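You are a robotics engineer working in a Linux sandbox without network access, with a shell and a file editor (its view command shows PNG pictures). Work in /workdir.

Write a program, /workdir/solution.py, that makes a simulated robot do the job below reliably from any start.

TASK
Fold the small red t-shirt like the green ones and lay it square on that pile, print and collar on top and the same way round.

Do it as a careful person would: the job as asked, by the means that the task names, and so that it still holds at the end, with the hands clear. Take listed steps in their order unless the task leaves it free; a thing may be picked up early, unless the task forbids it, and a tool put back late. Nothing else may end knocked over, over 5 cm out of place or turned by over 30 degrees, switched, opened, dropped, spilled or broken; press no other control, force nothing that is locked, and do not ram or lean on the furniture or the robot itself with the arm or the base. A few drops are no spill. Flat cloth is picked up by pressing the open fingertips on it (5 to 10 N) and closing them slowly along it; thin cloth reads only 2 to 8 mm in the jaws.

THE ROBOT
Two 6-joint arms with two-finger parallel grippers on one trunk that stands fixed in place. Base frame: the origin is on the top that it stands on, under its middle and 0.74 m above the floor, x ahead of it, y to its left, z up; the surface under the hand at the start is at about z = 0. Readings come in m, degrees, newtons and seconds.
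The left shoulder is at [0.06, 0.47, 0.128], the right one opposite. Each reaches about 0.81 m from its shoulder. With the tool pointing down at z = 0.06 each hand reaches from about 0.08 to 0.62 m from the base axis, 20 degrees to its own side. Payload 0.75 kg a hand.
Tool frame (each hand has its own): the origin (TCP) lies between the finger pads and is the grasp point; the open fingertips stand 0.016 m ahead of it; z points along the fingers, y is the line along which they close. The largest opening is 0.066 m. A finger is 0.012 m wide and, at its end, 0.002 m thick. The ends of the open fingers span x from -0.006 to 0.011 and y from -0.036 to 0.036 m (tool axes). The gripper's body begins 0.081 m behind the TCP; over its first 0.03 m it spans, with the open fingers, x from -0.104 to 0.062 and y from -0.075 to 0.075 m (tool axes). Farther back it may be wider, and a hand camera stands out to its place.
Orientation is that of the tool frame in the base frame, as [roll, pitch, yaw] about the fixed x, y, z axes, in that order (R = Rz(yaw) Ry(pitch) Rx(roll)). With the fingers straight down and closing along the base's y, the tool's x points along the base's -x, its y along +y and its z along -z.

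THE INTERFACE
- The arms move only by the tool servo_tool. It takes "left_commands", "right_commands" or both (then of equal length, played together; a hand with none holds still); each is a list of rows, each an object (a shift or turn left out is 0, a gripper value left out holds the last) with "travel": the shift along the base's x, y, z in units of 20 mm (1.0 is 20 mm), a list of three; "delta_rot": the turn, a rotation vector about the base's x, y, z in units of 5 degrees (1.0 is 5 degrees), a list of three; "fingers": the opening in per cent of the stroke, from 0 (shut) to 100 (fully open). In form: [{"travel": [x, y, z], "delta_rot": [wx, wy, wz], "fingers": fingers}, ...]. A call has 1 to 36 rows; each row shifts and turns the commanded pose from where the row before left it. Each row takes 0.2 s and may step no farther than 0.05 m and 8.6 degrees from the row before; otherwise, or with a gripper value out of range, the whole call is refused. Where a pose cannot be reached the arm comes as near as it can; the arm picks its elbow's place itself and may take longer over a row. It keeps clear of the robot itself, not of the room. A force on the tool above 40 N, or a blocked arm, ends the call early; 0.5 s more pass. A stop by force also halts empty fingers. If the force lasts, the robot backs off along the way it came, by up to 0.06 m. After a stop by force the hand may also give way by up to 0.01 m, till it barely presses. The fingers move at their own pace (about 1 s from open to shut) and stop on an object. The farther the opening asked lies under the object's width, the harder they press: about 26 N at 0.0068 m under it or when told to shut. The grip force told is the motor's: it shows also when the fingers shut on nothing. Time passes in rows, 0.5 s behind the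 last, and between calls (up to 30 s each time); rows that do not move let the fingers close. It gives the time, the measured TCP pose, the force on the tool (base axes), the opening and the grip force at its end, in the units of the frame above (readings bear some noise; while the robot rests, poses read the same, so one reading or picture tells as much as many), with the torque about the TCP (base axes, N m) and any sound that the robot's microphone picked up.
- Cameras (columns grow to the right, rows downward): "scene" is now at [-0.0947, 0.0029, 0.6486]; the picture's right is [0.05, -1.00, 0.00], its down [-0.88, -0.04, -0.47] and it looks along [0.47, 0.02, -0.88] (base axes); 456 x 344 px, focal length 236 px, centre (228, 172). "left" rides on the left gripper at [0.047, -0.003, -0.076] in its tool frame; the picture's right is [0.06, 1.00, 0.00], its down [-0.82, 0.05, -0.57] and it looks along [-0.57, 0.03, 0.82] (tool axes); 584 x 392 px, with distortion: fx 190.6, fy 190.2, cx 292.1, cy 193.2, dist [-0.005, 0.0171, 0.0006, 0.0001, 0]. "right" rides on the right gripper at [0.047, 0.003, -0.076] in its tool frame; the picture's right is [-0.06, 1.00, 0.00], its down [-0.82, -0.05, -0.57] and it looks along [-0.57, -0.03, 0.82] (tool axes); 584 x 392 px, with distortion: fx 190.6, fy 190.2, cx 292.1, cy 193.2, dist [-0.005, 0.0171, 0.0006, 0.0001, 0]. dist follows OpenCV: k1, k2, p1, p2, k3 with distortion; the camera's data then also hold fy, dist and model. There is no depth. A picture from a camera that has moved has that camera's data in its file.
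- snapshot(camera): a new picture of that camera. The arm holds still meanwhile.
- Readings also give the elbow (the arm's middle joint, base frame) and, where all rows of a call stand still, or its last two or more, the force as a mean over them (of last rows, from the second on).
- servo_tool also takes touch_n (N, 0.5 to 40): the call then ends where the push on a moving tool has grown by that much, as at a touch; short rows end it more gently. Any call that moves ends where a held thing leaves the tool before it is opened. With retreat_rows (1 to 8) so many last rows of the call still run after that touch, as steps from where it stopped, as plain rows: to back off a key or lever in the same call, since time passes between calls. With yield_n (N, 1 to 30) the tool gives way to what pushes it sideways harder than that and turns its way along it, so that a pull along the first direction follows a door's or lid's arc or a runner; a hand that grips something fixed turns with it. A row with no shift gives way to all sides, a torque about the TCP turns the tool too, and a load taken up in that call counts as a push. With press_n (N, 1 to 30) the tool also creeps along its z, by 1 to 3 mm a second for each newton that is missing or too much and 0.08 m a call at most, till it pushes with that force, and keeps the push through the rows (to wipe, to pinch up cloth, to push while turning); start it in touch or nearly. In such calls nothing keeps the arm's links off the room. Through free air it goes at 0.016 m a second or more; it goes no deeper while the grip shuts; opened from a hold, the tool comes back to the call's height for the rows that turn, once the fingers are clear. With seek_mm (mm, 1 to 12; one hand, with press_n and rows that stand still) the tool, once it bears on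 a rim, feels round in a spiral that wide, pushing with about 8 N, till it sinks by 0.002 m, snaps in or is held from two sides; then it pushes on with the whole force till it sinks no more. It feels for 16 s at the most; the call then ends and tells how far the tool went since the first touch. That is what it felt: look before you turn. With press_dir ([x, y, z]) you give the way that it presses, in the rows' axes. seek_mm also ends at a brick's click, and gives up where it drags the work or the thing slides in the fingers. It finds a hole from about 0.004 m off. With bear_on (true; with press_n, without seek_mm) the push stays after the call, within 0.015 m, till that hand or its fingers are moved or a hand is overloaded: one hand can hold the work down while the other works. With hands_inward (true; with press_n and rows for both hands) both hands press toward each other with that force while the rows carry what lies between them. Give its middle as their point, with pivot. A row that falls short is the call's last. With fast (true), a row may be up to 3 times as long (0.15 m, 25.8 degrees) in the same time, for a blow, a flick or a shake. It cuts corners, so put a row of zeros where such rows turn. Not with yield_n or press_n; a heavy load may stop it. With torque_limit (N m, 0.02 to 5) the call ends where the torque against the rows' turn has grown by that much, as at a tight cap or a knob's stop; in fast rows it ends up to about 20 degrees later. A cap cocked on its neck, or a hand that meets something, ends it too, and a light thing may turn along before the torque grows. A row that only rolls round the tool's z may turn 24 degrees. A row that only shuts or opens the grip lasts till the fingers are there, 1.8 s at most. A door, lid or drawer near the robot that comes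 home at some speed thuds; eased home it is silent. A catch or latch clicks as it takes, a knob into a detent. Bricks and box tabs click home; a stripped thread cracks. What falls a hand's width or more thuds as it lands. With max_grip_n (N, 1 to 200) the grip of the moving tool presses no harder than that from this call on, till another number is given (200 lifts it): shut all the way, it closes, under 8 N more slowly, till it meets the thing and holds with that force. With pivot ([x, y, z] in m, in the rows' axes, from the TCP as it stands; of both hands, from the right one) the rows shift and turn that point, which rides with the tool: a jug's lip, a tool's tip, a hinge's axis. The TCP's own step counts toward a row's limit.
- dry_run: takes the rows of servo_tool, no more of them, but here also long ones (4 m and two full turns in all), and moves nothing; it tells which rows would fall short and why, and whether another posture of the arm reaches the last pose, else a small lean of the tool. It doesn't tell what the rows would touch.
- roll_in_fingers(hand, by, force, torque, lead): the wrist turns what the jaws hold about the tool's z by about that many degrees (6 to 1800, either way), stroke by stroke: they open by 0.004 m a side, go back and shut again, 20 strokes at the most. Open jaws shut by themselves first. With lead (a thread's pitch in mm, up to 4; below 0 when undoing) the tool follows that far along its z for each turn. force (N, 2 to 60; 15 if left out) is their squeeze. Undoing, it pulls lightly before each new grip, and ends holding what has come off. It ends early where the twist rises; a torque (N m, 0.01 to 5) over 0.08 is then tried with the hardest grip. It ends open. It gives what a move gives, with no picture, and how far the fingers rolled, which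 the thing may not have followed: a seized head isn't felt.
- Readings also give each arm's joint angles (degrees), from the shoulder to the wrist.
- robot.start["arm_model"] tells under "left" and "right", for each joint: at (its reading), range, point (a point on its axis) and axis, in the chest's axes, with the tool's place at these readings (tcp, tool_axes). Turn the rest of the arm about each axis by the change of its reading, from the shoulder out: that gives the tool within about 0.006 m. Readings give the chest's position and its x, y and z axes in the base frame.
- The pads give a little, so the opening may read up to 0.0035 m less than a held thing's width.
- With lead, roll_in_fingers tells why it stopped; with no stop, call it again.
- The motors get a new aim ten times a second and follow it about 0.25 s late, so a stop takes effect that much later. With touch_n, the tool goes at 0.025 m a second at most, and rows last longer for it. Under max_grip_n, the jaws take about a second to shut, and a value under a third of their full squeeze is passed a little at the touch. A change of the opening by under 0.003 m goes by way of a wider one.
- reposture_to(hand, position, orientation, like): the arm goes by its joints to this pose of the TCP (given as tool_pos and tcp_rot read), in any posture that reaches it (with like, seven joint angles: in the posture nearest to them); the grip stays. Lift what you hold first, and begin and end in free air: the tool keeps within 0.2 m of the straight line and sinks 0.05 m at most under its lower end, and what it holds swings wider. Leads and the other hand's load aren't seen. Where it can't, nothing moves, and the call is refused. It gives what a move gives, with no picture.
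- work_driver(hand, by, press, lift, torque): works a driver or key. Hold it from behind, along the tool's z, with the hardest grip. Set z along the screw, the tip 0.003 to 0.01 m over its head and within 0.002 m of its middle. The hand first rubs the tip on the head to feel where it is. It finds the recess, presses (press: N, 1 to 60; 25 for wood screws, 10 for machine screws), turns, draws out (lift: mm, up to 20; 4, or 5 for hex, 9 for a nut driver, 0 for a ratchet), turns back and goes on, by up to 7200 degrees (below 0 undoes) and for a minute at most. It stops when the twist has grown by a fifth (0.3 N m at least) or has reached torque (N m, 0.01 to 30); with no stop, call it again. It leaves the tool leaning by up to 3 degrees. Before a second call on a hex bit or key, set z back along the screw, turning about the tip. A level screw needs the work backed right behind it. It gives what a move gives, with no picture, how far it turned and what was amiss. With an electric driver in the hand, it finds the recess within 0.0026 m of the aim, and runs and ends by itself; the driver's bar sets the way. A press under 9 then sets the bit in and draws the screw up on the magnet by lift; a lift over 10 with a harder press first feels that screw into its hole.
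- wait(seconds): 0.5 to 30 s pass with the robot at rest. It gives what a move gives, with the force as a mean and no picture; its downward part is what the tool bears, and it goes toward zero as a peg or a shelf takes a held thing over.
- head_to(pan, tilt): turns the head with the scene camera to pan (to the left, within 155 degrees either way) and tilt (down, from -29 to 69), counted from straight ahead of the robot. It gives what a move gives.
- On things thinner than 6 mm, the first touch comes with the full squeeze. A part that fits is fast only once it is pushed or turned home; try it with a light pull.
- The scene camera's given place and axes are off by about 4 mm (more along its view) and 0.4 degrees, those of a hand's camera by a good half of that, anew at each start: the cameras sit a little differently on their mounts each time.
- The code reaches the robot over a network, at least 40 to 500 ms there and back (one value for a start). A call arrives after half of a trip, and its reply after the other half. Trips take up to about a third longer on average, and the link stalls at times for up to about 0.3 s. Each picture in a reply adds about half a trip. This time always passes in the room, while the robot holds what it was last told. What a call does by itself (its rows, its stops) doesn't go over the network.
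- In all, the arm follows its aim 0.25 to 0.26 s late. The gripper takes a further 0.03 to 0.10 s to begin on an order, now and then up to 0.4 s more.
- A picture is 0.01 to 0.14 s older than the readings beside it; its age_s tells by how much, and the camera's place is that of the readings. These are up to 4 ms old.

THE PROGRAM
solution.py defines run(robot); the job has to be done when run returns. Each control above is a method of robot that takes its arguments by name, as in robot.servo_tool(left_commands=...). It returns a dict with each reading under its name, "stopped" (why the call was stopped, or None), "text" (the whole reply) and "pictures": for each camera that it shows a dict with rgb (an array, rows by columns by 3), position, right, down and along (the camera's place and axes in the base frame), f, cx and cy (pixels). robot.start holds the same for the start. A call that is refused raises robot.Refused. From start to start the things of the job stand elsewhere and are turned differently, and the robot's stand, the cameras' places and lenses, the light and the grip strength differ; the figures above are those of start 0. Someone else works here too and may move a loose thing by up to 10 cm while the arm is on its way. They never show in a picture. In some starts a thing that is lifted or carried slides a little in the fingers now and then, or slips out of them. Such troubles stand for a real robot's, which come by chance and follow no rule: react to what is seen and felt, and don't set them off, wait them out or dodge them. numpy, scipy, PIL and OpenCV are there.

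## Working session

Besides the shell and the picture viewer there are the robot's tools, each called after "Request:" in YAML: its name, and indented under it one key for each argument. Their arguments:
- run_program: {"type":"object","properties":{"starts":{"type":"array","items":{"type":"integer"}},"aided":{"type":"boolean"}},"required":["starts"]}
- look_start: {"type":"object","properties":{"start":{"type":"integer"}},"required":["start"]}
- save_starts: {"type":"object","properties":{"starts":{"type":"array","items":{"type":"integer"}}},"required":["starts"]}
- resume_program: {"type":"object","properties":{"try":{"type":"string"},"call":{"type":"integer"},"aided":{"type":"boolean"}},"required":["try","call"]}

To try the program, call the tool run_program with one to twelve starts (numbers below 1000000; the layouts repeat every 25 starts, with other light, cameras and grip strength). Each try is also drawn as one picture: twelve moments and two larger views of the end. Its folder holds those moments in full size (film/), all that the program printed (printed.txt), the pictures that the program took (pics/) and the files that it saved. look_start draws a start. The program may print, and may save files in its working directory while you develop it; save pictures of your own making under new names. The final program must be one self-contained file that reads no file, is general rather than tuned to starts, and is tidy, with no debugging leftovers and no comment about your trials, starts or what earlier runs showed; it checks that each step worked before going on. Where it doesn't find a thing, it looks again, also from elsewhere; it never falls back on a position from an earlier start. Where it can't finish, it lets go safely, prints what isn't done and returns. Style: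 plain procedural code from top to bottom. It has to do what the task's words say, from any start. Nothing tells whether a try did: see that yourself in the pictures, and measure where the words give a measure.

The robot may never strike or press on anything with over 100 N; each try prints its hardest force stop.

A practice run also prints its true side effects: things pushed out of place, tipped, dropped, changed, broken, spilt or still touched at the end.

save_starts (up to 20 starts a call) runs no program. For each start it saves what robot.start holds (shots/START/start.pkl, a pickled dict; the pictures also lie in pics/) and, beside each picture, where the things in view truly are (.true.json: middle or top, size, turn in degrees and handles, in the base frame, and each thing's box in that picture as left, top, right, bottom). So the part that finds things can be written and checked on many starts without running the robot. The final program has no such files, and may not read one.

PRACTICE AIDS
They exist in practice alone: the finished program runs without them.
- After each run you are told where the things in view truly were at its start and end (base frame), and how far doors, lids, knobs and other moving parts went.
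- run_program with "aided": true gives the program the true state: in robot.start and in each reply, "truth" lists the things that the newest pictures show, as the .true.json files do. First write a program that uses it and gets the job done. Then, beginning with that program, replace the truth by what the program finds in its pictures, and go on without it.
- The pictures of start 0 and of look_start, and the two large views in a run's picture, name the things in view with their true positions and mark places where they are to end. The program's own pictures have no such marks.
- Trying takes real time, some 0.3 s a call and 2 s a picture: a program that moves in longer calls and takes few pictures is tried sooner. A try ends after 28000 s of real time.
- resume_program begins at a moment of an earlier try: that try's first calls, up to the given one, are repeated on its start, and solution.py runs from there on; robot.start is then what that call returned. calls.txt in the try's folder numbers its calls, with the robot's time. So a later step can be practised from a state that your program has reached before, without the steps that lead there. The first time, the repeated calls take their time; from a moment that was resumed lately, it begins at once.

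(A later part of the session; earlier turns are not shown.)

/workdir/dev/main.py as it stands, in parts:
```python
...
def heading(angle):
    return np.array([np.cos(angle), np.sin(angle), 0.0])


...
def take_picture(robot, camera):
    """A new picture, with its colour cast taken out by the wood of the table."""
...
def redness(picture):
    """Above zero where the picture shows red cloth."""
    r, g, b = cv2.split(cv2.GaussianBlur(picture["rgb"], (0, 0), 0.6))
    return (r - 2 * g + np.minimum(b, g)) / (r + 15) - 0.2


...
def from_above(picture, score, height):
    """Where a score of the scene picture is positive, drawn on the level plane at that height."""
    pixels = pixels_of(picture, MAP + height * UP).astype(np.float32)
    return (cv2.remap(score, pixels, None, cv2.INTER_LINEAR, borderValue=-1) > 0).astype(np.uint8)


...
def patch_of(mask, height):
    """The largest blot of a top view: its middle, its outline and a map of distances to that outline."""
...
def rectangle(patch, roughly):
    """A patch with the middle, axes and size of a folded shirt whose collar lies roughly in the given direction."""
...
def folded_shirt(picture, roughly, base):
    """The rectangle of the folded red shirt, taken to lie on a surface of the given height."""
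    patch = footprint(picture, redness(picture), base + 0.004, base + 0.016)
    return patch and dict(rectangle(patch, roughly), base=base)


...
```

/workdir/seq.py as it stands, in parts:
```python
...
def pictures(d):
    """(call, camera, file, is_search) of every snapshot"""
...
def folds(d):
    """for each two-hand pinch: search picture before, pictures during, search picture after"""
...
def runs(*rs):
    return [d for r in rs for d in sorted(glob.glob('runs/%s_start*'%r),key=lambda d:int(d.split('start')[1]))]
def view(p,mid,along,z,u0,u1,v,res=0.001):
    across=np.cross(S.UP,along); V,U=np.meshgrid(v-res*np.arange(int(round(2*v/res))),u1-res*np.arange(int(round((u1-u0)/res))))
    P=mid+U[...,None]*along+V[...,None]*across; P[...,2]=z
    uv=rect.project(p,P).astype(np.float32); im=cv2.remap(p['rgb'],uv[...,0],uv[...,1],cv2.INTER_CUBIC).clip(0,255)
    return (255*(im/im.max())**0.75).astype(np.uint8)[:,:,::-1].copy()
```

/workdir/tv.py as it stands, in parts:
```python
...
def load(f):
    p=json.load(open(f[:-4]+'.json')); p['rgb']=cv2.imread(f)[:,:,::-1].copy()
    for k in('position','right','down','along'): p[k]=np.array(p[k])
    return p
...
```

View /workdir/runs/041_start1007/film.png

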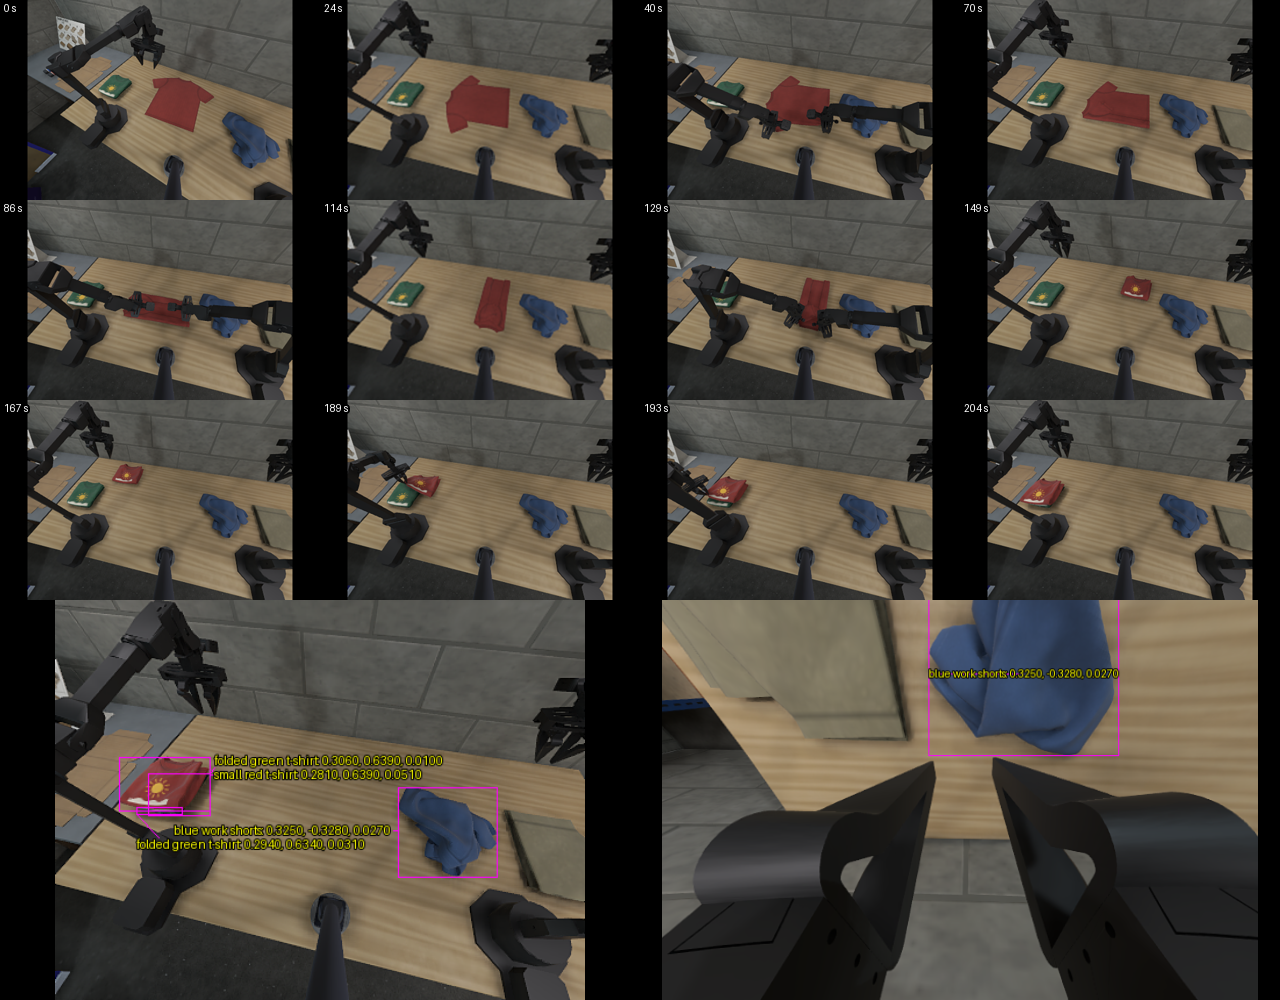

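```bash
cd /workdir && python3 ev.py 040 all; cat uw.py; cat ah.py; cat dev/dbg.py; cat dev/var.py
```

```text
s313 #95  ang  -3.0 L 202 W 183/205 skew -25 neck 213, 18 hem 181,  2 top 36 z 14
s313 #109 ang  -1.7 L 202 W 177/206 skew -24 neck 214, 18 hem 182,  2 top 37 z 13
s313 #139 ang  15.6 L 197 W 177/206 skew -18 neck 209, 18 hem 182, -7 top 83 z 54 | dang  0.6 near   1  21 left  -8   8 right   4  -9 neck  -9, 17
   GREEN MOVED [-0.004  0.002  0.   ] 1.0
s319 #91  ang   4.0 L 217 W 183/175 skew  -9 neck 218, 14 hem 172,-10 top 38 z 13
s319 #107 ang -10.9 L 214 W 181/178 skew -11 neck 218, 12 hem 172, -8 top 37 z 12
s319 #137 ang -11.8 L 213 W 180/179 skew  -6 neck 219, 12 hem 175,-15 top 75 z 53 | dang  0.2 near   2   8 left  -3  -3 right   7   8 neck  -5, 14
   GREEN MOVED [-0.002  0.002  0.   ] 0.0
s321 #89  ang   2.6 L 195 W 185/177 skew   7 neck 205, -7 hem 185,  2 top 43 z 13
s321 #103 ang   5.1 L 196 W 184/174 skew   5 neck 206, -5 hem 185, -0 top 43 z 12
s321 #132 ang  18.8 L 190 W 184/188 skew  -2 neck 202, 11 hem 186, -8 top 78 z 53 | dang  1.8 near   8  16 left  -1   7 right   3   7 neck -16, 18
s324 #89  ang  -3.3 L 197 W 196/192 skew  -9 neck 210, 11 hem 178,-17 top 38 z 14
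s324 #103 ang -17.4 L 199 W 193/190 skew  -9 neck 211, 11 hem 178,-16 top 38 z 13
s324 #133 ang -16.9 L 203 W 190/183 skew  -4 neck 212, 12 hem 184,-24 top 74 z 53 | dang  0.1 near   2   7 left  -4  -7 right  -5  -1 neck -12,  7
s339 #91  ang  -6.4 L 202 W 197/189 skew  -4 neck 206, -1 hem 177, -5 top 33 z 13
s339 #105 ang  -2.0 L 203 W 196/190 skew  -4 neck 206, -1 hem 176, -6 top 34 z 12
s339 #136 ang  -2.3 L 201 W 192/190 skew   5 neck 205, -2 hem 179,-13 top 73 z 53 | dang -0.3 near  24  18 left  -3  -5 right  -6  -6 neck  -3, -7
   GREEN MOVED [-0.01   0.009  0.   ] 2.0
s340 #92  ang  -0.7 L 197 W 185/188 skew  -0 neck 205,  5 hem 183, 11 top 40 z 13
s340 #106 ang -12.2 L 193 W 182/193 skew  -2 neck 206,  2 hem 184, 14 top 41 z 12
s340 #135 ang  20.3 L 197 W 182/185 skew  -4 neck 202,  6 hem 185, 10 top 76 z 53 | dang  3.3 near  11  25 left  -3  10 right   5  15 neck -10, 18
s341 #88  ang  -1.9 L 197 W 189/186 skew  -7 neck 207,  1 hem 186, -0 top 37 z 13
s341 #101 ang -12.8 L 199 W 188/185 skew  -8 neck 208,  1 hem 188, -0 top 36 z 12
s341 #130 ang -10.2 L 198 W 182/190 skew  -0 neck 205, -1 hem 190, -6 top 80 z 53 | dang -0.2 near  12  12 left   1   5 right   8   4 neck -11,  3
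s342 #93  ang   2.4 L 194 W 188/213 skew  10 neck 208,-10 hem 186,  9 top 38 z 13
s342 #107 ang -18.7 L 195 W 184/214 skew  10 neck 209,-10 hem 187,  7 top 37 z 12
s342 #137 ang -17.8 L 194 W 183/213 skew  16 neck 208, -7 hem 193, -2 top 75 z 52 | dang  4.2 near  14  12 left  -1  27 right   4   4 neck  -8,  9
   GREEN MOVED [-0.002  0.004  0.   ] 2.0
s343 #87  ang  -1.6 L 196 W 201/193 skew -22 neck 211, 11 hem 177,-13 top 38 z 12
s343 #100 ang  -4.8 L 196 W 200/194 skew -23 neck 210, 11 hem 178,-13 top 38 z 12
s343 #129 ang  -4.8 L 193 W 200/196 skew -12 neck 206, 13 hem 177,-16 top 76 z 53 | dang -1.8 near  13  19 left   2  -5 right  -9 -13 neck  -7,  4
   GREEN MOVED [-0.002  0.001  0.   ] 0.0
s345 #92  ang   1.4 L 206 W 183/169 skew  -4 neck 211,  8 hem 178, -6 top 41 z 14
s345 #106 ang   0.8 L 205 W 179/169 skew  -2 neck 211,  8 hem 177, -6 top 40 z 13
s345 #136 ang  11.7 L 207 W 175/177 skew   4 neck 212, 11 hem 184,-17 top 74 z 53 | dang  1.7 near   8  10 left  -5   2 right   9  15 neck  -8, 20
s347 #93  ang  -1.1 L 200 W 189/201 skew  -8 neck 209,  5 hem 181,  4 top 34 z 12
s347 #107 ang  13.0 L 201 W 184/199 skew  -7 neck 209,  4 hem 182,  4 top 36 z 11
s347 #137 ang  19.8 L 199 W 180/196 skew   2 neck 207,  2 hem 184, -1 top 77 z 52 | dang -0.2 near  16  13 left  -1   7 right   8  -1 neck  -7,  5
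   GREEN MOVED [-0.002  0.     0.   ] 0.0
s348 #90  ang   2.5 L 195 W 180/193 skew  -5 neck 205, -4 hem 186, 12 top 42 z 13
s348 #105 ang  -4.6 L 195 W 182/191 skew  -2 neck 203, -4 hem 185, 11 top 41 z 12
s348 #135 ang  18.5 L 199 W 183/188 skew  -8 neck 202,  9 hem 190,  2 top 74 z 53 | dang  0.5 near  10  20 left   2   7 right   8   7 neck -12, 16
   GREEN MOVED [-0.002  0.001  0.   ] 2.0
from seq import *
ims=[]
for d in runs(sys.argv[1]):
    s=d.split('start')[1]
    if sys.argv[2:] and s not in sys.argv[2:]: continue
    b,dur,a=folds(d)[-1]
    im=np.vstack([view(pic(b[2]),np.zeros(3),S.heading(0),0.005,0.11,0.62,0.135,0.00104),view(pic(a[2]),np.zeros(3),S.heading(0),0.015,0.36,0.65,0.135,0.00104)])
    cv2.putText(im,s,(4,16),0,0.6,(255,255,255),2); ims.append(im)
while len(ims)>6 and len(ims)%6: ims.append(0*ims[0])
cv2.imwrite('pics/m.png',np.vstack([np.hstack(ims[i:i+6]) for i in range(0,len(ims),6)]))
import re,sys,glob,numpy as np
def hands(l):
    return {m[0]:(np.array(m[1].split(),int),np.array(m[2].split(),int),eval(m[3])) for m in re.findall(r'\| (.) n=\d+ tip \[(.*?)\] lag \[(.*?)\] F (\[.*?\])',l)}
if __name__=='__main__':
  for run in sys.argv[1:]:
    acc={}
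    for d in sorted(glob.glob('runs/%s_start*'%run)):
        L=open(d+'/log.txt').read().split('\n'); k=0
        for i,l in enumerate(L):
            if l.startswith('radius') and L[i+1].startswith('radius') and k<2:
                r=[float(L[i+j].split()[1]) for j in (0,1)]
                a=hands(next(x for x in L[i::-1] if 'servo' in x)); b=hands(L[i+2])
                cuff='l' if abs(b['l'][0][0]-a['l'][0][0])>abs(b['r'][0][0]-a['r'][0][0]) else 'r'
                for h in 'lr': acc.setdefault((['near','far'][k],'cuff' if h==cuff else 'hem'),[]).append('%d/%.0f'%(b[h][0][2]-a[h][0][2],b[h][2][2]))
                k+=1
    for k,v in sorted(acc.items()): print(run,k,' '.join(v))


# ---- development only
import os, time, pickle
_log=open('log.txt','w'); _t0=time.time(); _n=[0]; _rec=[]
def log(*a):
    print(*a,file=_log,flush=True)
class _Spy:
    def __init__(s,r): s._r=r; s.start=r.start; s.Refused=r.Refused
    def __getattr__(s,n):
        f=getattr(s._r,n)
        def g(**k):
            r=f(**k); _n[0]+=1
            ex=[l for l in r['text'].split('\n') if not l.startswith(('left','right','chest','head','clock','taken','stops so'))]
            m='#%d %s t=%s real=%d'%(_n[0],n,r.get('clock'),time.time()-_t0)
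            if n=='snapshot':
                m+=' '+k['camera']; _rec.append((_n[0],k['camera'],r['pictures'][k['camera']],{a:b for a,b in state['reading'].items() if a!='pictures'},r.get('truth')))
            for h in SIDE:
                if h+'_commands' in k or k.get('hand')==h:
                    R=Rotation.from_euler('xyz',r[h+'_tcp_rot'],degrees=True); tip=np.array(r[h+'_tool_pos'])+TIP*R.apply(UP)
                    m+=' | %s n=%d tip %s lag %s F %s w %.1f'%(h[0],len(k.get(h+'_commands',[])),np.round(tip*1000).astype(int),np.round((tip-state[h][0])*1000).astype(int),r[h+'_contact_force'],r[h+'_width']*1000)
            log(m,*ex)
            return r
        return g
_run=run
def run(robot):
    log(os.getcwd())
    try: _run(_Spy(robot))
    except Exception:
        import traceback; log(traceback.format_exc()); print(traceback.format_exc()[-300:])
    finally: pickle.dump(_rec,open('rec.pkl','wb'))


P={}
def variant(robot):
    k=int(os.getcwd().split('start')[-1])%25
    P.update(apart=[0.007,0.011][k%2],rows=[12,24][k//2%2],tight=0.008,nudge=[6,9,13][k%3])
    log('variant',k,P)
def brief(n,d):
    log(n.upper(),d['middle'][:2].round(3),'ang %.1f'%np.degrees(bearing(d['along'])),{k:round(float(v),3) for k,v in d.items() if np.ndim(v)==0 and k not in('height','top')})
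def inspect(robot,pack):
    c=pack['middle']; f=pack['along']
    tip=at_height(c,0.30)-0.01*f
    goal=(tip,within_reach('left',tip,leaned(pointing_down(f),f,-6)))
    move(robot,{'left':route('left',state['left'],goal,0.066)}); take_picture(robot,'left')
    park(robot)
```

```bash
cd /workdir && cat seq.py; cat > fe.py <<'E'
# pictures at the end of the half fold (dev build)
import sys,glob,pickle,cv2,numpy as np
rows=[]
for s in sys.argv[2:]:
    R=pickle.load(open(f'runs/{sys.argv[1]}_start{s}/rec.pkl','rb'))
    i=[i for i in range(len(R)-2) if [r[1] for r in R[i:i+3]]==['scene','left','right'] and R[i][3]['left_width']<0.012][-1]
    ims=[cv2.resize(R[i][2]['rgb'][60:230,150:350],(461,392),interpolation=cv2.INTER_CUBIC),R[i+1][2]['rgb'],R[i+2][2]['rgb']]
    rows.append(np.hstack(ims)[:,:,::-1])
im=np.vstack(rows); cv2.imwrite('pics/m.png',(255*(im/255)**0.7).astype(np.uint8))
E
python3 fe.py 040 313 324 342 343
```

```text
from uv import *
def pictures(d):
    """(call, camera, file, is_search) of every snapshot"""
    calls=[l.split()[-1] for l in open(d+'/calls.txt') if l[0].isdigit()]
    fs=sorted(glob.glob(d+'/pics/*.png'))[3:]; out=[]; k=0; parked=False
    for i,c in enumerate(calls):
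        if c=='snapshot':
            out.append((i+1,fs[k].split('_')[-1][:-4],fs[k],parked)); k+=1
        elif c!='head_to': parked=c=='reposture_to'
    return out
def patch(f,h):
    p=pic(f); S.state['scene']=p
    return S.patch_of(S.from_above(p,S.redness(p),h),h)
def folds(d):
    """for each two-hand pinch: search picture before, pictures during, search picture after"""
    P=pictures(d); out=[]; cur=[]; last=None
    for p in P:
        if p[3]:
            if any(q[1]=='right' for q in cur): out.append((last,cur,p))
            cur=[]; last=p
        else: cur.append(p)
    return out
def runs(*rs):
    return [d for r in rs for d in sorted(glob.glob('runs/%s_start*'%r),key=lambda d:int(d.split('start')[1]))]
def view(p,mid,along,z,u0,u1,v,res=0.001):
    across=np.cross(S.UP,along); V,U=np.meshgrid(v-res*np.arange(int(round(2*v/res))),u1-res*np.arange(int(round((u1-u0)/res))))
    P=mid+U[...,None]*along+V[...,None]*across; P[...,2]=z
    uv=rect.project(p,P).astype(np.float32); im=cv2.remap(p['rgb'],uv[...,0],uv[...,1],cv2.INTER_CUBIC).clip(0,255)
    return (255*(im/im.max())**0.75).astype(np.uint8)[:,:,::-1].copy()
```

View /workdir/pics/m.png

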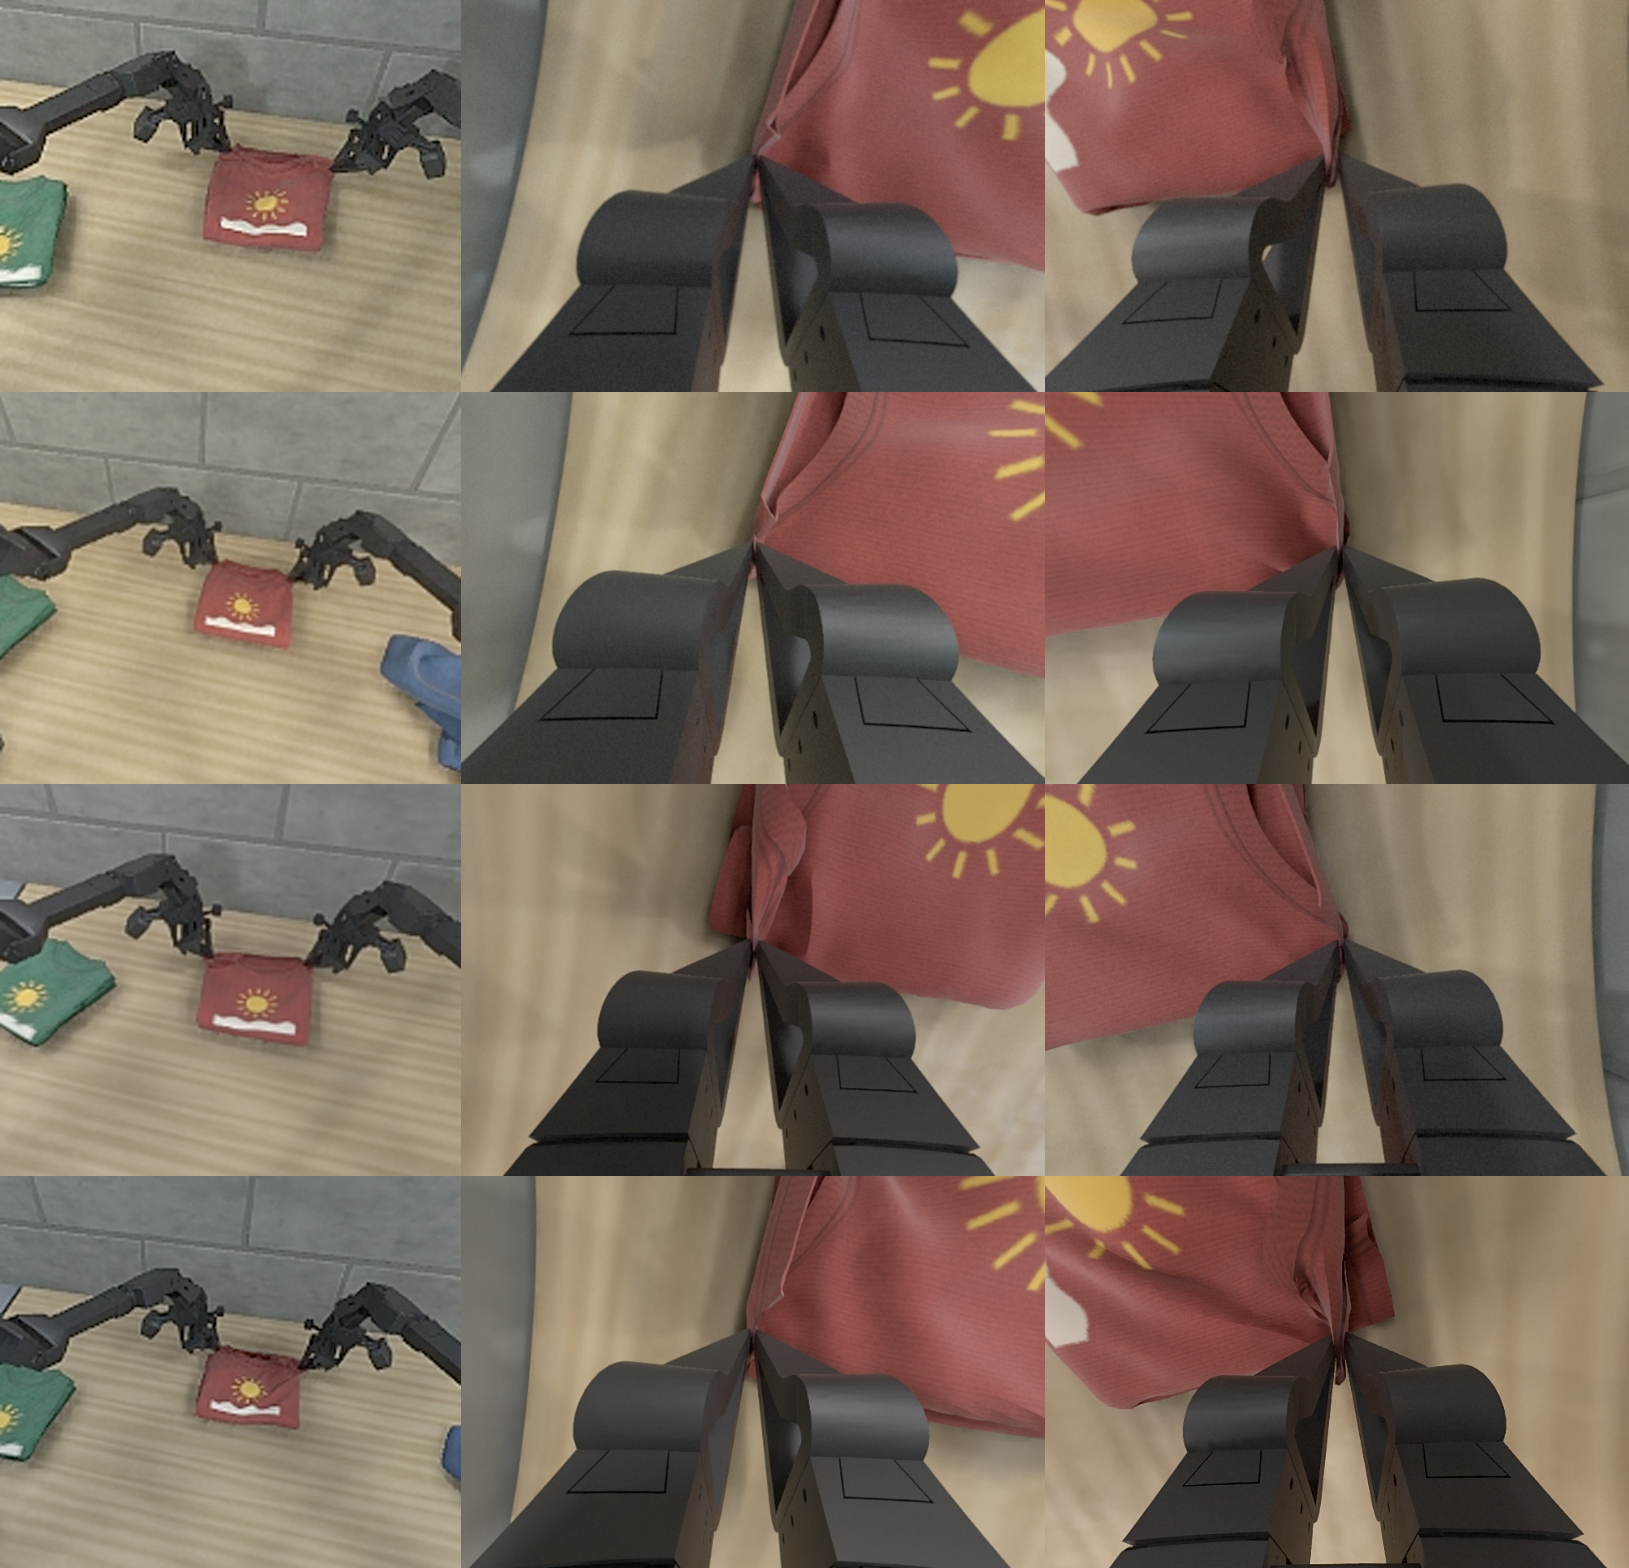

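```bash
cd /workdir && cat > fl.py <<'E'
import sys,glob,pickle,cv2,numpy as np
from uv import S
class R:
    def __init__(s,p): s.p=p
    def snapshot(s,camera): return {'pictures':{camera:s.p}}
pic=lambda r:S.take_picture(R(r[2]),'scene')
def red(r): return next(t for t in r[4] if 'red t' in t['name'])
rows=[]
for run in sys.argv[1:]:
  for d in sorted(glob.glob(f'runs/{run}_start*')):
    try:
        Rr=pickle.load(open(d+'/rec.pkl','rb'))
        i=[i for i in range(len(Rr)-2) if [r[1] for r in Rr[i:i+3]]==['scene','left','right'] and Rr[i][3]['left_width']<0.012][-1]
    except Exception as e: continue
    b=[r for r in Rr[:i] if r[1]=='scene' and r[3]['left_tool_pos'][2]>0.27][-1]
    later=[r for r in Rr[i:] if r[1]=='scene' and r[3]['left_tool_pos'][2]>0.27]
    if not b[4]: continue
    p=pic(b); strip=S.rectangle(S.patch_of(S.from_above(p,S.redness(p),0.005),0.005),np.array([-1.,0,0]))
    left=-strip['across']; fw=-strip['along']; o=strip['middle']
    out=[]
    for r in (b,Rr[i-1],Rr[i],later[0]):
        t=red(r); out+=[(np.mean(t['own_corners'][:2],0)-o)@left,(np.array(t['neck'])-o)@left]
    # hem end's own centre line
    rim=strip['outline']-o; u,v=rim@fw,rim@left
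    def mid(u,v,a,b):
        k=(u>a)&(u<b); return (np.median(v[k&(v>0.03)])+np.median(v[k&(v<-0.03)]))/2
    hm=mid(u,v,u.max()-0.07,u.max()-0.02); cm=mid(u,v,u.min()+0.045,u.min()+0.09)
    p=pic(Rr[i]); top=S.patch_of(S.from_above(p,S.redness(p),0.025),0.025); rim=top['outline']-o; u,v=rim@fw,rim@left
    m1=mid(u,v,u.max()-0.085,u.max()-0.04); m0=mid(u,v,u.min()+0.02,u.min()+0.06)
    pk=S.folded_shirt(pic(later[0]),fw,0)
    row=1000*np.array(out+[hm,cm,m0,m1,pk['width'],strip['width']]); rows.append(row)
    print(d[5:].ljust(14),'hem %3d %3d %3d %3d | neck %3d %3d %3d %3d | hm %3d cm %3d | near %3d far %3d | pack %d strip %d'%(*row[0:8:2],*row[1:8:2],*row[8:]),'rel %3d'%(row[7]-row[1]-row[6]+row[0]+row[9]-row[8]))
rows=np.array(rows); print(rows.mean(0).round(1)); print(rows.std(0).round(1)); np.save('/tmp/fl.npy',rows)
E
python3 fl.py 034 035 036 037 038 039 040
```

```text
039_start313   hem -37 -34 -29 -27 | neck  22  21  14  20 | hm  -8 cm   3 | near -12 far  -2 | pack 212 strip 183 rel   0
039_start314   hem -20 -19 -19 -23 | neck   0   0   1 -12 | hm  -2 cm   0 | near   0 far  -3 | pack 203 strip 195 rel  -8
039_start315   hem  23  22  23  25 | neck  -7  -6 -14  -7 | hm   3 cm   0 | near  -3 far   2 | pack 204 strip 192 rel  -4
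039_start316   hem   1   0   3   0 | neck  -3  -1  -5 -13 | hm   0 cm   0 | near   8 far   1 | pack 196 strip 187 rel -11
039_start317   hem  -1  -3  -1  -3 | neck  -8  -9 -31 -38 | hm   3 cm   3 | near   3 far  -5 | pack 207 strip 193 rel -28
039_start318   hem -28 -24 -26 -27 | neck   0   1   2   2 | hm  -3 cm  -1 | near  -2 far  -3 | pack 193 strip 185 rel   1
039_start319   hem  27  27  28  30 | neck  22  22  34  42 | hm   7 cm  -1 | near  -6 far   2 | pack 205 strip 179 rel   7
039_start320   hem   5   3   4  -1 | neck   5   6   0 -17 | hm  -3 cm  -2 | near  -4 far  -6 | pack 196 strip 179 rel -14
039_start321   hem   5   3   8  23 | neck  16  20  19  40 | hm  -3 cm  -2 | near  -2 far  -4 | pack 189 strip 179 rel   7
039_start322   hem  -1  -3  -4  -1 | neck   7   7   4  17 | hm  -2 cm  -1 | near  -3 far  -1 | pack 201 strip 189 rel  10
039_start323   hem  -2  -3  -8  -8 | neck   6   6  -8 -10 | hm   1 cm   1 | near  -9 far  -7 | pack 209 strip 190 rel  -9
039_start324   hem  11  11  14  11 | neck  15  15  12   1 | hm  -2 cm  -1 | near  -1 far   2 | pack 214 strip 193 rel -12
040_start313   hem  -1   0  -4  -3 | neck   5   6   0  -9 | hm  -2 cm  -6 | near  -8 far -14 | pack 204 strip 178 rel -16
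040_start319   hem  -2  -2  -2   1 | neck   0   2   3  13 | hm  -1 cm  -1 | near  -7 far  -3 | pack 194 strip 181 rel   9
040_start321   hem  -9 -10  -6  -7 | neck   0   0  -5  -8 | hm  -2 cm   0 | near  -6 far  -1 | pack 188 strip 183 rel  -7
040_start324   hem  -9 -10 -13 -16 | neck   6   6   2  -2 | hm  -2 cm   0 | near   2 far  -1 | pack 199 strip 184 rel   0
040_start339   hem -13 -11 -10 -11 | neck  -3  -4  -6  -9 | hm  -2 cm   0 | near  10 far   2 | pack 197 strip 188 rel  -5
040_start340   hem   7   7   7   7 | neck  -3  -3 -11  -2 | hm   1 cm   3 | near  -4 far  -2 | pack 201 strip 181 rel   3
040_start341   hem  -5  -4  -3   0 | neck  -2  -4  -6   0 | hm  -1 cm   0 | near  -3 far  -2 | pack 193 strip 183 rel  -1
040_start342   hem  -1  -2   0   0 | neck  -4  -6 -10  -8 | hm   1 cm   5 | near  -1 far   4 | pack 206 strip 184 rel   0
040_start343   hem -23 -24 -29 -27 | neck -10  -7 -13 -15 | hm  -3 cm  -7 | near -12 far -11 | pack 206 strip 188 rel  -5
040_start345   hem  -5  -8  -7  -8 | neck   1   4   2  -1 | hm   0 cm   0 | near -10 far   0 | pack 189 strip 179 rel  -1
040_start347   hem  -4  -5  -2   0 | neck  -1  -2  -7  -5 | hm   0 cm   0 | near  -2 far  -6 | pack 194 strip 185 rel  -7
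040_start348   hem   3   1   0  -1 | neck   4   2  -6 -13 | hm   1 cm   1 | near -11 far  -3 | pack 194 strip 181 rel -12
[ -3.5   3.   -3.7   3.3  -3.3  -1.3  -3.1  -1.6  -0.9  -0.4  -3.8  -2.8
 200.3 185.4]
[14.4  8.8 13.5  9.  14.2 12.7 15.3 17.5  3.1  2.8  5.9  4.5  7.2  5. ]
```

```bash
cd /workdir && for s in 313 319 340 342 348; do echo == $s; awk '/^PINCH/{n++} n==3' runs/040_start$s/log.txt | grep -E "servo" | head -2 | cut -c1-260;  awk '/^PINCH/{n++} n==2' runs/040_start$s/log.txt | grep servo | tail -1| cut -c1-260; done; for s in 321 320 314; do echo == $s; awk '/^PINCH/{n++} n==3' runs/039_start$s/log.txt | grep -E "servo" | head -2 | cut -c1-260; done
```

```text
== 313
#87 servo_tool t=142.6 real=1259 | l n=18 tip [588  71  17] lag [-7 -3 -6] F [-3.3, 0.7, 1.8] w 2.0 | r n=18 tip [ 572 -111   18] lag [-6  2 -9] F [-9.1, -3.6, -0.3] w 6.0
#91 servo_tool t=146.1 real=1326 | l n=7 tip [584 104  52] lag [ -1   1 -25] F [8.1, -3.8, -0.1] w 30.0 | r n=7 tip [ 574 -137   56] lag [ -2  -1 -26] F [5.0, 1.9, -0.9] w 30.0
#85 servo_tool t=137.9 real=1126 | l n=10 tip [174  61  -1] lag [1 0 3] F [-0.4, 3.2, 9.2] w 2.2 | r n=10 tip [ 219 -106    2] lag [5 0 5] F [1.6, -0.9, 11.5] w 7.3
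== 319
#83 servo_tool t=138.0 real=1105 | l n=17 tip [595  67  24] lag [-5 -3 -6] F [-6.0, 2.7, 0.4] w 2.6 | r n=17 tip [593 -93  19] lag [-8  5 -9] F [-7.2, -3.4, 0.9] w 3.6
#87 servo_tool t=141.8 real=1194 | l n=7 tip [592 107  54] lag [  1   2 -26] F [9.8, -4.2, -1.1] w 30.4 | r n=7 tip [ 591 -125   55] lag [ -1   0 -26] F [7.8, 3.9, -0.5] w 29.6
#81 servo_tool t=133.5 real=987 | l n=10 tip [177  63   5] lag [ 1 -2  5] F [-0.7, 0.1, 11.1] w 2.6 | r n=10 tip [190 -88   2] lag [4 2 4] F [2.3, 1.5, 11.3] w 3.7
== 340
#84 servo_tool t=134.2 real=1094 | l n=18 tip [563  86  21] lag [-7 -3 -8] F [-6.9, 2.8, 1.5] w 1.8 | r n=18 tip [582 -96  21] lag [-6  5 -4] F [0.3, 1.3, 1.3] w 2.1
#88 servo_tool t=137.6 real=1167 | l n=7 tip [566 116  59] lag [ -2  -1 -24] F [9.5, -4.9, 0.1] w 29.9 | r n=7 tip [ 580 -129   55] lag [ -2  -2 -24] F [9.1, 4.7, -1.1] w 29.6
#82 servo_tool t=129.6 real=963 | l n=10 tip [174  97   4] lag [ 0 -1  2] F [-2.0, 3.1, 8.5] w 2.1 | r n=10 tip [160 -75   0] lag [ 1 -1  2] F [0.0, 0.0, 7.4] w 5.2
== 342
#85 servo_tool t=129.2 real=1134 | l n=18 tip [558  91  18] lag [-7 -3 -7] F [-3.4, 1.6, -0.8] w 3.5 | r n=18 tip [584 -98  16] lag [ -9   5 -10] F [-9.5, -3.6, 1.3] w 2.5
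#89 servo_tool t=137.2 real=1294 | l n=7 tip [561 120  58] lag [ -1   3 -23] F [6.0, -2.4, -1.6] w 30.5 | r n=7 tip [ 585 -128   55] lag [ -1  -1 -25] F [8.6, 4.5, -0.7] w 30.5
#83 servo_tool t=125.0 real=996 | l n=10 tip [206 100   0] lag [2 0 3] F [0.2, -0.7, 10.8] w 3.5 | r n=10 tip [167 -78   1] lag [0 0 2] F [-1.0, -1.6, 7.2] w 6.0
== 348
#82 servo_tool t=136.0 real=1117 | l n=16 tip [566  76  17] lag [-10  -4  -8] F [-7.1, 3.0, 1.7] w 1.9 | r n=16 tip [566 -93  20] lag [-11   4  -9] F [-7.4, -2.7, 0.4] w 4.2
#86 servo_tool t=140.6 real=1238 | l n=7 tip [568 108  55] lag [ -3   2 -24] F [7.3, -3.4, -0.3] w 30.0 | r n=7 tip [ 570 -124   59] lag [ -3  -3 -24] F [4.7, 2.8, -1.5] w 30.0
#80 servo_tool t=131.7 real=981 | l n=10 tip [177  79   0] lag [-2 -1  4] F [-0.9, 1.2, 11.2] w 1.9 | r n=10 tip [175 -80   4] lag [2 0 4] F [-0.2, -2.9, 11.4] w 4.2
== 321
#81 servo_tool t=152.6 real=1053 | l n=18 tip [588  46  16] lag [-9 -2 -9] F [-6.0, 3.2, 1.2] w 1.7 | r n=18 tip [579 -86  22] lag [-8  4 -7] F [-3.9, -0.8, 0.8] w 2.6
#85 servo_tool t=158.0 real=1166 | l n=7 tip [582  83  48] lag [ -3   1 -27] F [6.3, -3.6, -2.7] w 29.6 | r n=7 tip [ 579 -121   56] lag [ -3  -2 -25] F [8.2, 3.7, -0.4] w 29.6
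== 320
#84 servo_tool t=126.8 real=973 | l n=18 tip [604  74  23] lag [-7 -8 -5] F [-1.1, -0.8, 2.8] w 1.5 | r n=18 tip [596 -83  21] lag [-8  4 -5] F [-3.1, 0.7, 1.4] w 2.7
#88 servo_tool t=129.8 real=1039 | l n=7 tip [598 113  56] lag [  0   2 -25] F [8.3, -4.3, 0.4] w 29.5 | r n=7 tip [ 592 -119   52] lag [ -1  -3 -26] F [7.9, 4.9, -1.4] w 29.7
== 314
#86 servo_tool t=122.5 real=939 | l n=4 tip [178  92  37] lag [ 0  2 -7] F [-0.1, -0.2, -2.1] w 39.4 | r n=4 tip [152 -74  34] lag [ 0 -3 -9] F [0.0, 0.2, -2.7] w 40.5
#87 servo_tool t=126.7 real=947 | l n=18 tip [380 415 301] lag [ 0 -5  1] F [-3.8, -0.6, -2.7] w 39.4 | r n=18 tip [ 380 -417  301] lag [0 3 1] F [-2.8, -0.8, -2.6] w 40.5
```

```bash
cd /workdir && cat > lg.py <<'E'
# top views before and after letting go at the half fold
import sys,glob,pickle,cv2,numpy as np
from seq import S,view
class R:
    def __init__(s,p): s.p=p
    def snapshot(s,camera): return {'pictures':{camera:s.p}}
pic=lambda r:S.take_picture(R(r[2]),'scene')
ims=[]
for a in sys.argv[1:]:
    run,s=a.split('_'); Rr=pickle.load(open(f'runs/{run}_start{s}/rec.pkl','rb'))
    i=[i for i in range(len(Rr)-2) if [r[1] for r in Rr[i:i+3]]==['scene','left','right'] and Rr[i][3]['left_width']<0.012][-1]
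    later=[r for r in Rr[i:] if r[1]=='scene' and r[3]['left_tool_pos'][2]>0.27][0]
    col=[]
    for r in (Rr[i],later):
        im=view(pic(r),np.zeros(3),S.heading(0),0.02,0.34,0.66,0.15,0.00115)
        t=next(t for t in r[4] if 'red t' in t['name'])
        for q,c in [(t['neck'],(0,255,0))]+[(q,(255,0,0)) for q in t['own_corners'][:2]]+[(q,(255,255,255)) for q in t['corners']]:
            cv2.circle(im,(int((0.15-q[1])/0.00115),int((0.66-q[0])/0.00115)),3,c,-1)
        col.append(im)
    im=np.vstack(col); cv2.putText(im,a,(4,16),0,0.6,(255,255,255),2); ims.append(im)
while len(ims)>6 and len(ims)%6: ims.append(0*ims[0])
cv2.imwrite('pics/m.png',np.vstack([np.hstack(ims[i:i+6]) for i in range(0,len(ims),6)]))
E
python3 lg.py 039_321 039_320 039_322 039_324 039_317 039_316 040_319 040_313 040_340 040_348 040_324 040_343
```

```text
(no output)
```

View /workdir/pics/m.png

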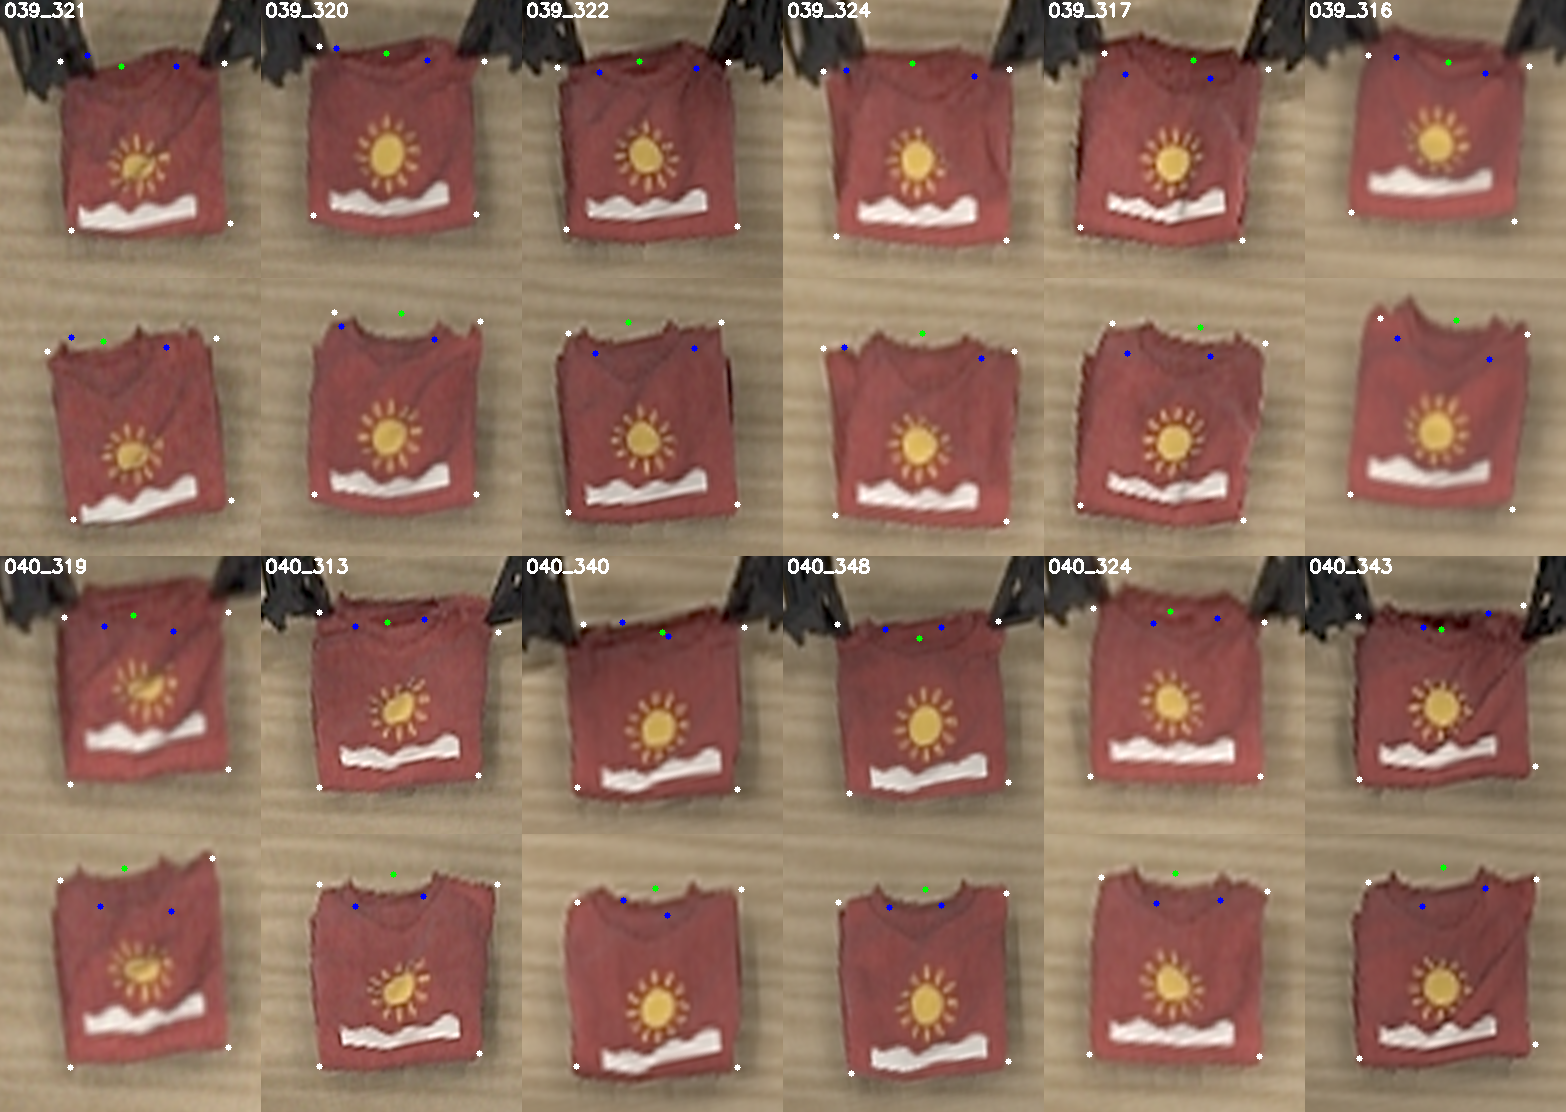

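```bash
cd /workdir && python3 - <<'E'
import pickle,glob,numpy as np
R=pickle.load(open('runs/040_start339/rec.pkl','rb'))
r=[r for r in R if r[1]=='scene'][-1]
for t in r[4]:
    if 'shirt' in t['name']: print(t)
r=[r for r in R if r[1]=='scene'][0]
for t in r[4]:
    if 'red t' in t['name']: print(t)
for d in sorted(glob.glob('runs/040_start*')):
    R=pickle.load(open(d+'/rec.pkl','rb')); r=[r for r in R if r[1]=='scene'][-1]
    print([{k:v for k,v in t.items() if k in('size','top_z','yaw')} for t in r[4] if 'shirt' in t['name']])
E
grep -n "length - 0.0" dev/main_0*.py | cut -c1-170
```

```text
{'name': 'small red t-shirt', 'centre': [0.319, 0.516, 0.053], 'corners': [[0.218, 0.422, 0.05], [0.418, 0.415, 0.058], [0.432, 0.605, 0.051], [0.231, 0.614, 0.065]], 'top_z': 0.073, 'own_corners': [[0.402, 0.528, 0.058], [0.403, 0.464, 0.055], [0.358, 0.553, 0.055], [0.343, 0.505, 0.046]], 'lies_open': 0.3, 'neck': [0.429, 0.508, 0.043]}
{'name': 'folded green t-shirt', 'centre': [0.318, 0.519, 0.031], 'size': [0.189, 0.229, 0.021], 'yaw': -92.0, 'tilt': 0, 'foot_top_z': [0.021, 0.042]}
{'name': 'folded green t-shirt', 'centre': [0.337, 0.511, 0.01], 'size': [0.189, 0.229, 0.021], 'yaw': -96.0, 'tilt': 0, 'foot_top_z': [-0.002, 0.022]}
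{'name': 'small red t-shirt', 'centre': [0.451, 0.052, 0.002], 'corners': [[0.211, 0.205, 0.002], [0.229, -0.128, 0.002], [0.58, -0.194, 0.003], [0.551, 0.31, 0.003]], 'top_z': 0.01, 'own_corners': [[0.229, -0.128, 0.002], [0.211, 0.205, 0.002], [0.551, 0.31, 0.003], [0.58, -0.194, 0.003]], 'lies_open': 1.0, 'neck': [0.654, 0.063, 0.002]}
[{'top_z': 0.083}, {'size': [0.189, 0.229, 0.021], 'yaw': -75.0}, {'size': [0.189, 0.229, 0.021], 'yaw': -79.0}]
[{'top_z': 0.075}, {'size': [0.189, 0.229, 0.021], 'yaw': -102.0}, {'size': [0.189, 0.229, 0.021], 'yaw': -105.0}]
[{'top_z': 0.078}, {'size': [0.189, 0.229, 0.021], 'yaw': -73.0}, {'size': [0.189, 0.229, 0.021], 'yaw': -75.0}]
[{'top_z': 0.074}, {'size': [0.189, 0.229, 0.021], 'yaw': -107.0}, {'size': [0.189, 0.229, 0.021], 'yaw': -110.0}]
[{'top_z': 0.073}, {'size': [0.189, 0.229, 0.021], 'yaw': -92.0}, {'size': [0.189, 0.229, 0.021], 'yaw': -96.0}]
[{'top_z': 0.076}, {'size': [0.189, 0.229, 0.021], 'yaw': -73.0}, {'size': [0.189, 0.229, 0.021], 'yaw': -76.0}]
[{'top_z': 0.08}, {'size': [0.189, 0.229, 0.021], 'yaw': -100.0}, {'size': [0.189, 0.229, 0.021], 'yaw': -103.0}]
[{'top_z': 0.075}, {'size': [0.189, 0.229, 0.021], 'yaw': -112.0}, {'size': [0.189, 0.229, 0.021], 'yaw': -116.0}]
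[{'top_z': 0.076}, {'size': [0.189, 0.229, 0.021], 'yaw': -93.0}, {'size': [0.189, 0.229, 0.021], 'yaw': -96.0}]
[{'top_z': 0.074}, {'size': [0.189, 0.229, 0.021], 'yaw': -80.0}, {'size': [0.189, 0.229, 0.021], 'yaw': -83.0}]
[{'top_z': 0.077}, {'size': [0.189, 0.229, 0.021], 'yaw': -70.0}, {'size': [0.189, 0.229, 0.021], 'yaw': -73.0}]
[{'top_z': 0.074}, {'size': [0.189, 0.229, 0.021], 'yaw': -72.0}, {'size': [0.189, 0.229, 0.021], 'yaw': -77.0}]
dev/main_025.py:776:                crease = middle + (strip["length"] / 2 - length - 0.034) * along
dev/main_027.py:791:        crease = middle + (strip["length"] / 2 - length - 0.034) * along
dev/main_030.py:779:                crease = middle + (strip["length"] / 2 - length - 0.034) * along
dev/main_031.py:779:                crease = middle + (strip["length"] / 2 - length - 0.037) * along
dev/main_033.py:779:                crease = middle + (strip["length"] / 2 - length - 0.037) * along
dev/main_039.py:805:                crease = middle + (strip["length"] / 2 - length - 0.037) * along
dev/main_040.py:804:                crease = middle + (strip["length"] / 2 - length - 0.037) * along
dev/main_041.py:804:                crease = middle + (strip["length"] / 2 - length - 0.037) * along
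```

```bash
cd /workdir && python3 - <<'E'
from seq import *
for d in runs('041'):
    P=pictures(d)
    print(d[-4:],''.join(('|' if p[3] else p[1][0]) for p in P))
E
head -30 runs/041_start1004/calls.txt
```

```text
1000 ||s|slrss|s|slrss||s|slrs|||||s|||slsssssss|
1001 ||s|srlss|s|srlss||s|slrs|||||s|||slsssssss|
1002 ||s|srlss|s|srlss||s|slrs|||||s|||slsssssss|
1003 ||s|slrss|s|slrss||s|slrs|||||s|||slsssssss|
1004 ||s|slrss|s|slrs|slrss||s|slrs|||||s|||slsssssss|
1005 ||s|slrss|s|slrss||s|slrs|||||s|||slsssssss|
1006 ||s|slrss|s|slrss||s|slrs|||||s|||slsssssss|
1007 ||s|slrss|s|slrss||s|slrs|||||s|||slsssssss|
1008 ||s|srlss|s|srlss||s|slrs|||||s|||s|||slsssssss|
1009 ||s|srlss|s|srlss||s|slrs|||||s|||slsssssss|
1010 ||s|srlss|s|srlss||s|slrs|||||s|||slsssssss|
1011 ||s|srlss|s|srlss||s|slrs|||||s|||s|||slsssssss|
1 2.5 s servo_tool
2 3.6 s reposture_to
3 4.8 s reposture_to
4 6.2 s head_to
5 6.7 s snapshot
6 7.3 s snapshot
7 12.4 s servo_tool
8 12.8 s snapshot
9 15.2 s servo_tool
10 20.1 s servo_tool
11 21.6 s servo_tool
12 26.1 s servo_tool
13 27.2 s reposture_to
14 28.3 s reposture_to
15 28.7 s snapshot
16 33.5 s servo_tool
17 34.0 s snapshot
18 34.6 s snapshot
19 35.2 s snapshot
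20 37.5 s servo_tool
21 38.6 s servo_tool
22 39.7 s servo_tool
23 40.8 s servo_tool
24 48.9 s servo_tool
25 49.3 s snapshot
26 53.2 s servo_tool
27 53.6 s snapshot
28 55.5 s servo_tool
29 57.8 s servo_tool
30 62.4 s servo_tool
```

```bash
cd /workdir && python3 - <<'E'
from seq import *
rows=[]
for s,ks in ((1004,(1,2)),(1010,(1,))):
    F=folds(f'runs/041_start{s}')
    for k in ks:
        b,dur,a=F[k]
        ps=[b]+[p for p in dur if p[1]=='scene'][1:]+[a]
        ims=[view(pic(p[2]),np.zeros(3),S.heading(0),0.005,0.08,0.58,0.32,0.0016) for p in ps]
        while len(ims)<4: ims.insert(-1,0*ims[0])
        rows.append(np.hstack(ims))
cv2.imwrite('pics/m.png',np.vstack(rows))
E
sed -n 40,85p runs/041_start1004/calls.txt | tr '\n' ';'
```

```text
40 81.5 s reposture_to;41 82.6 s reposture_to;42 83.0 s snapshot;43 87.8 s servo_tool;44 88.2 s snapshot;45 88.8 s snapshot;46 89.4 s snapshot;47 91.7 s servo_tool;48 92.8 s servo_tool;49 97.9 s servo_tool;50 98.3 s snapshot;51 101.1 s servo_tool;52 103.2 s servo_tool;53 106.1 s servo_tool;54 110.6 s servo_tool;55 111.7 s reposture_to;56 112.8 s reposture_to;57 113.2 s snapshot;58 118.0 s servo_tool;59 118.4 s snapshot;60 119.0 s snapshot;61 119.6 s snapshot;62 121.9 s servo_tool;63 123.1 s servo_tool;64 126.6 s servo_tool;65 127.1 s snapshot;66 131.0 s servo_tool;67 131.3 s snapshot;68 133.1 s servo_tool;69 135.3 s servo_tool;70 139.8 s servo_tool;71 141.0 s reposture_to;72 142.1 s reposture_to;73 142.5 s snapshot;74 143.1 s snapshot;75 148.1 s servo_tool;76 148.5 s snapshot;77 150.5 s servo_tool;78 155.6 s servo_tool;79 157.2 s servo_tool;80 161.9 s servo_tool;81 163.0 s reposture_to;82 164.2 s reposture_to;83 164.6 s snapshot;84 169.3 s servo_tool;85 169.7 s snapshot;
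```

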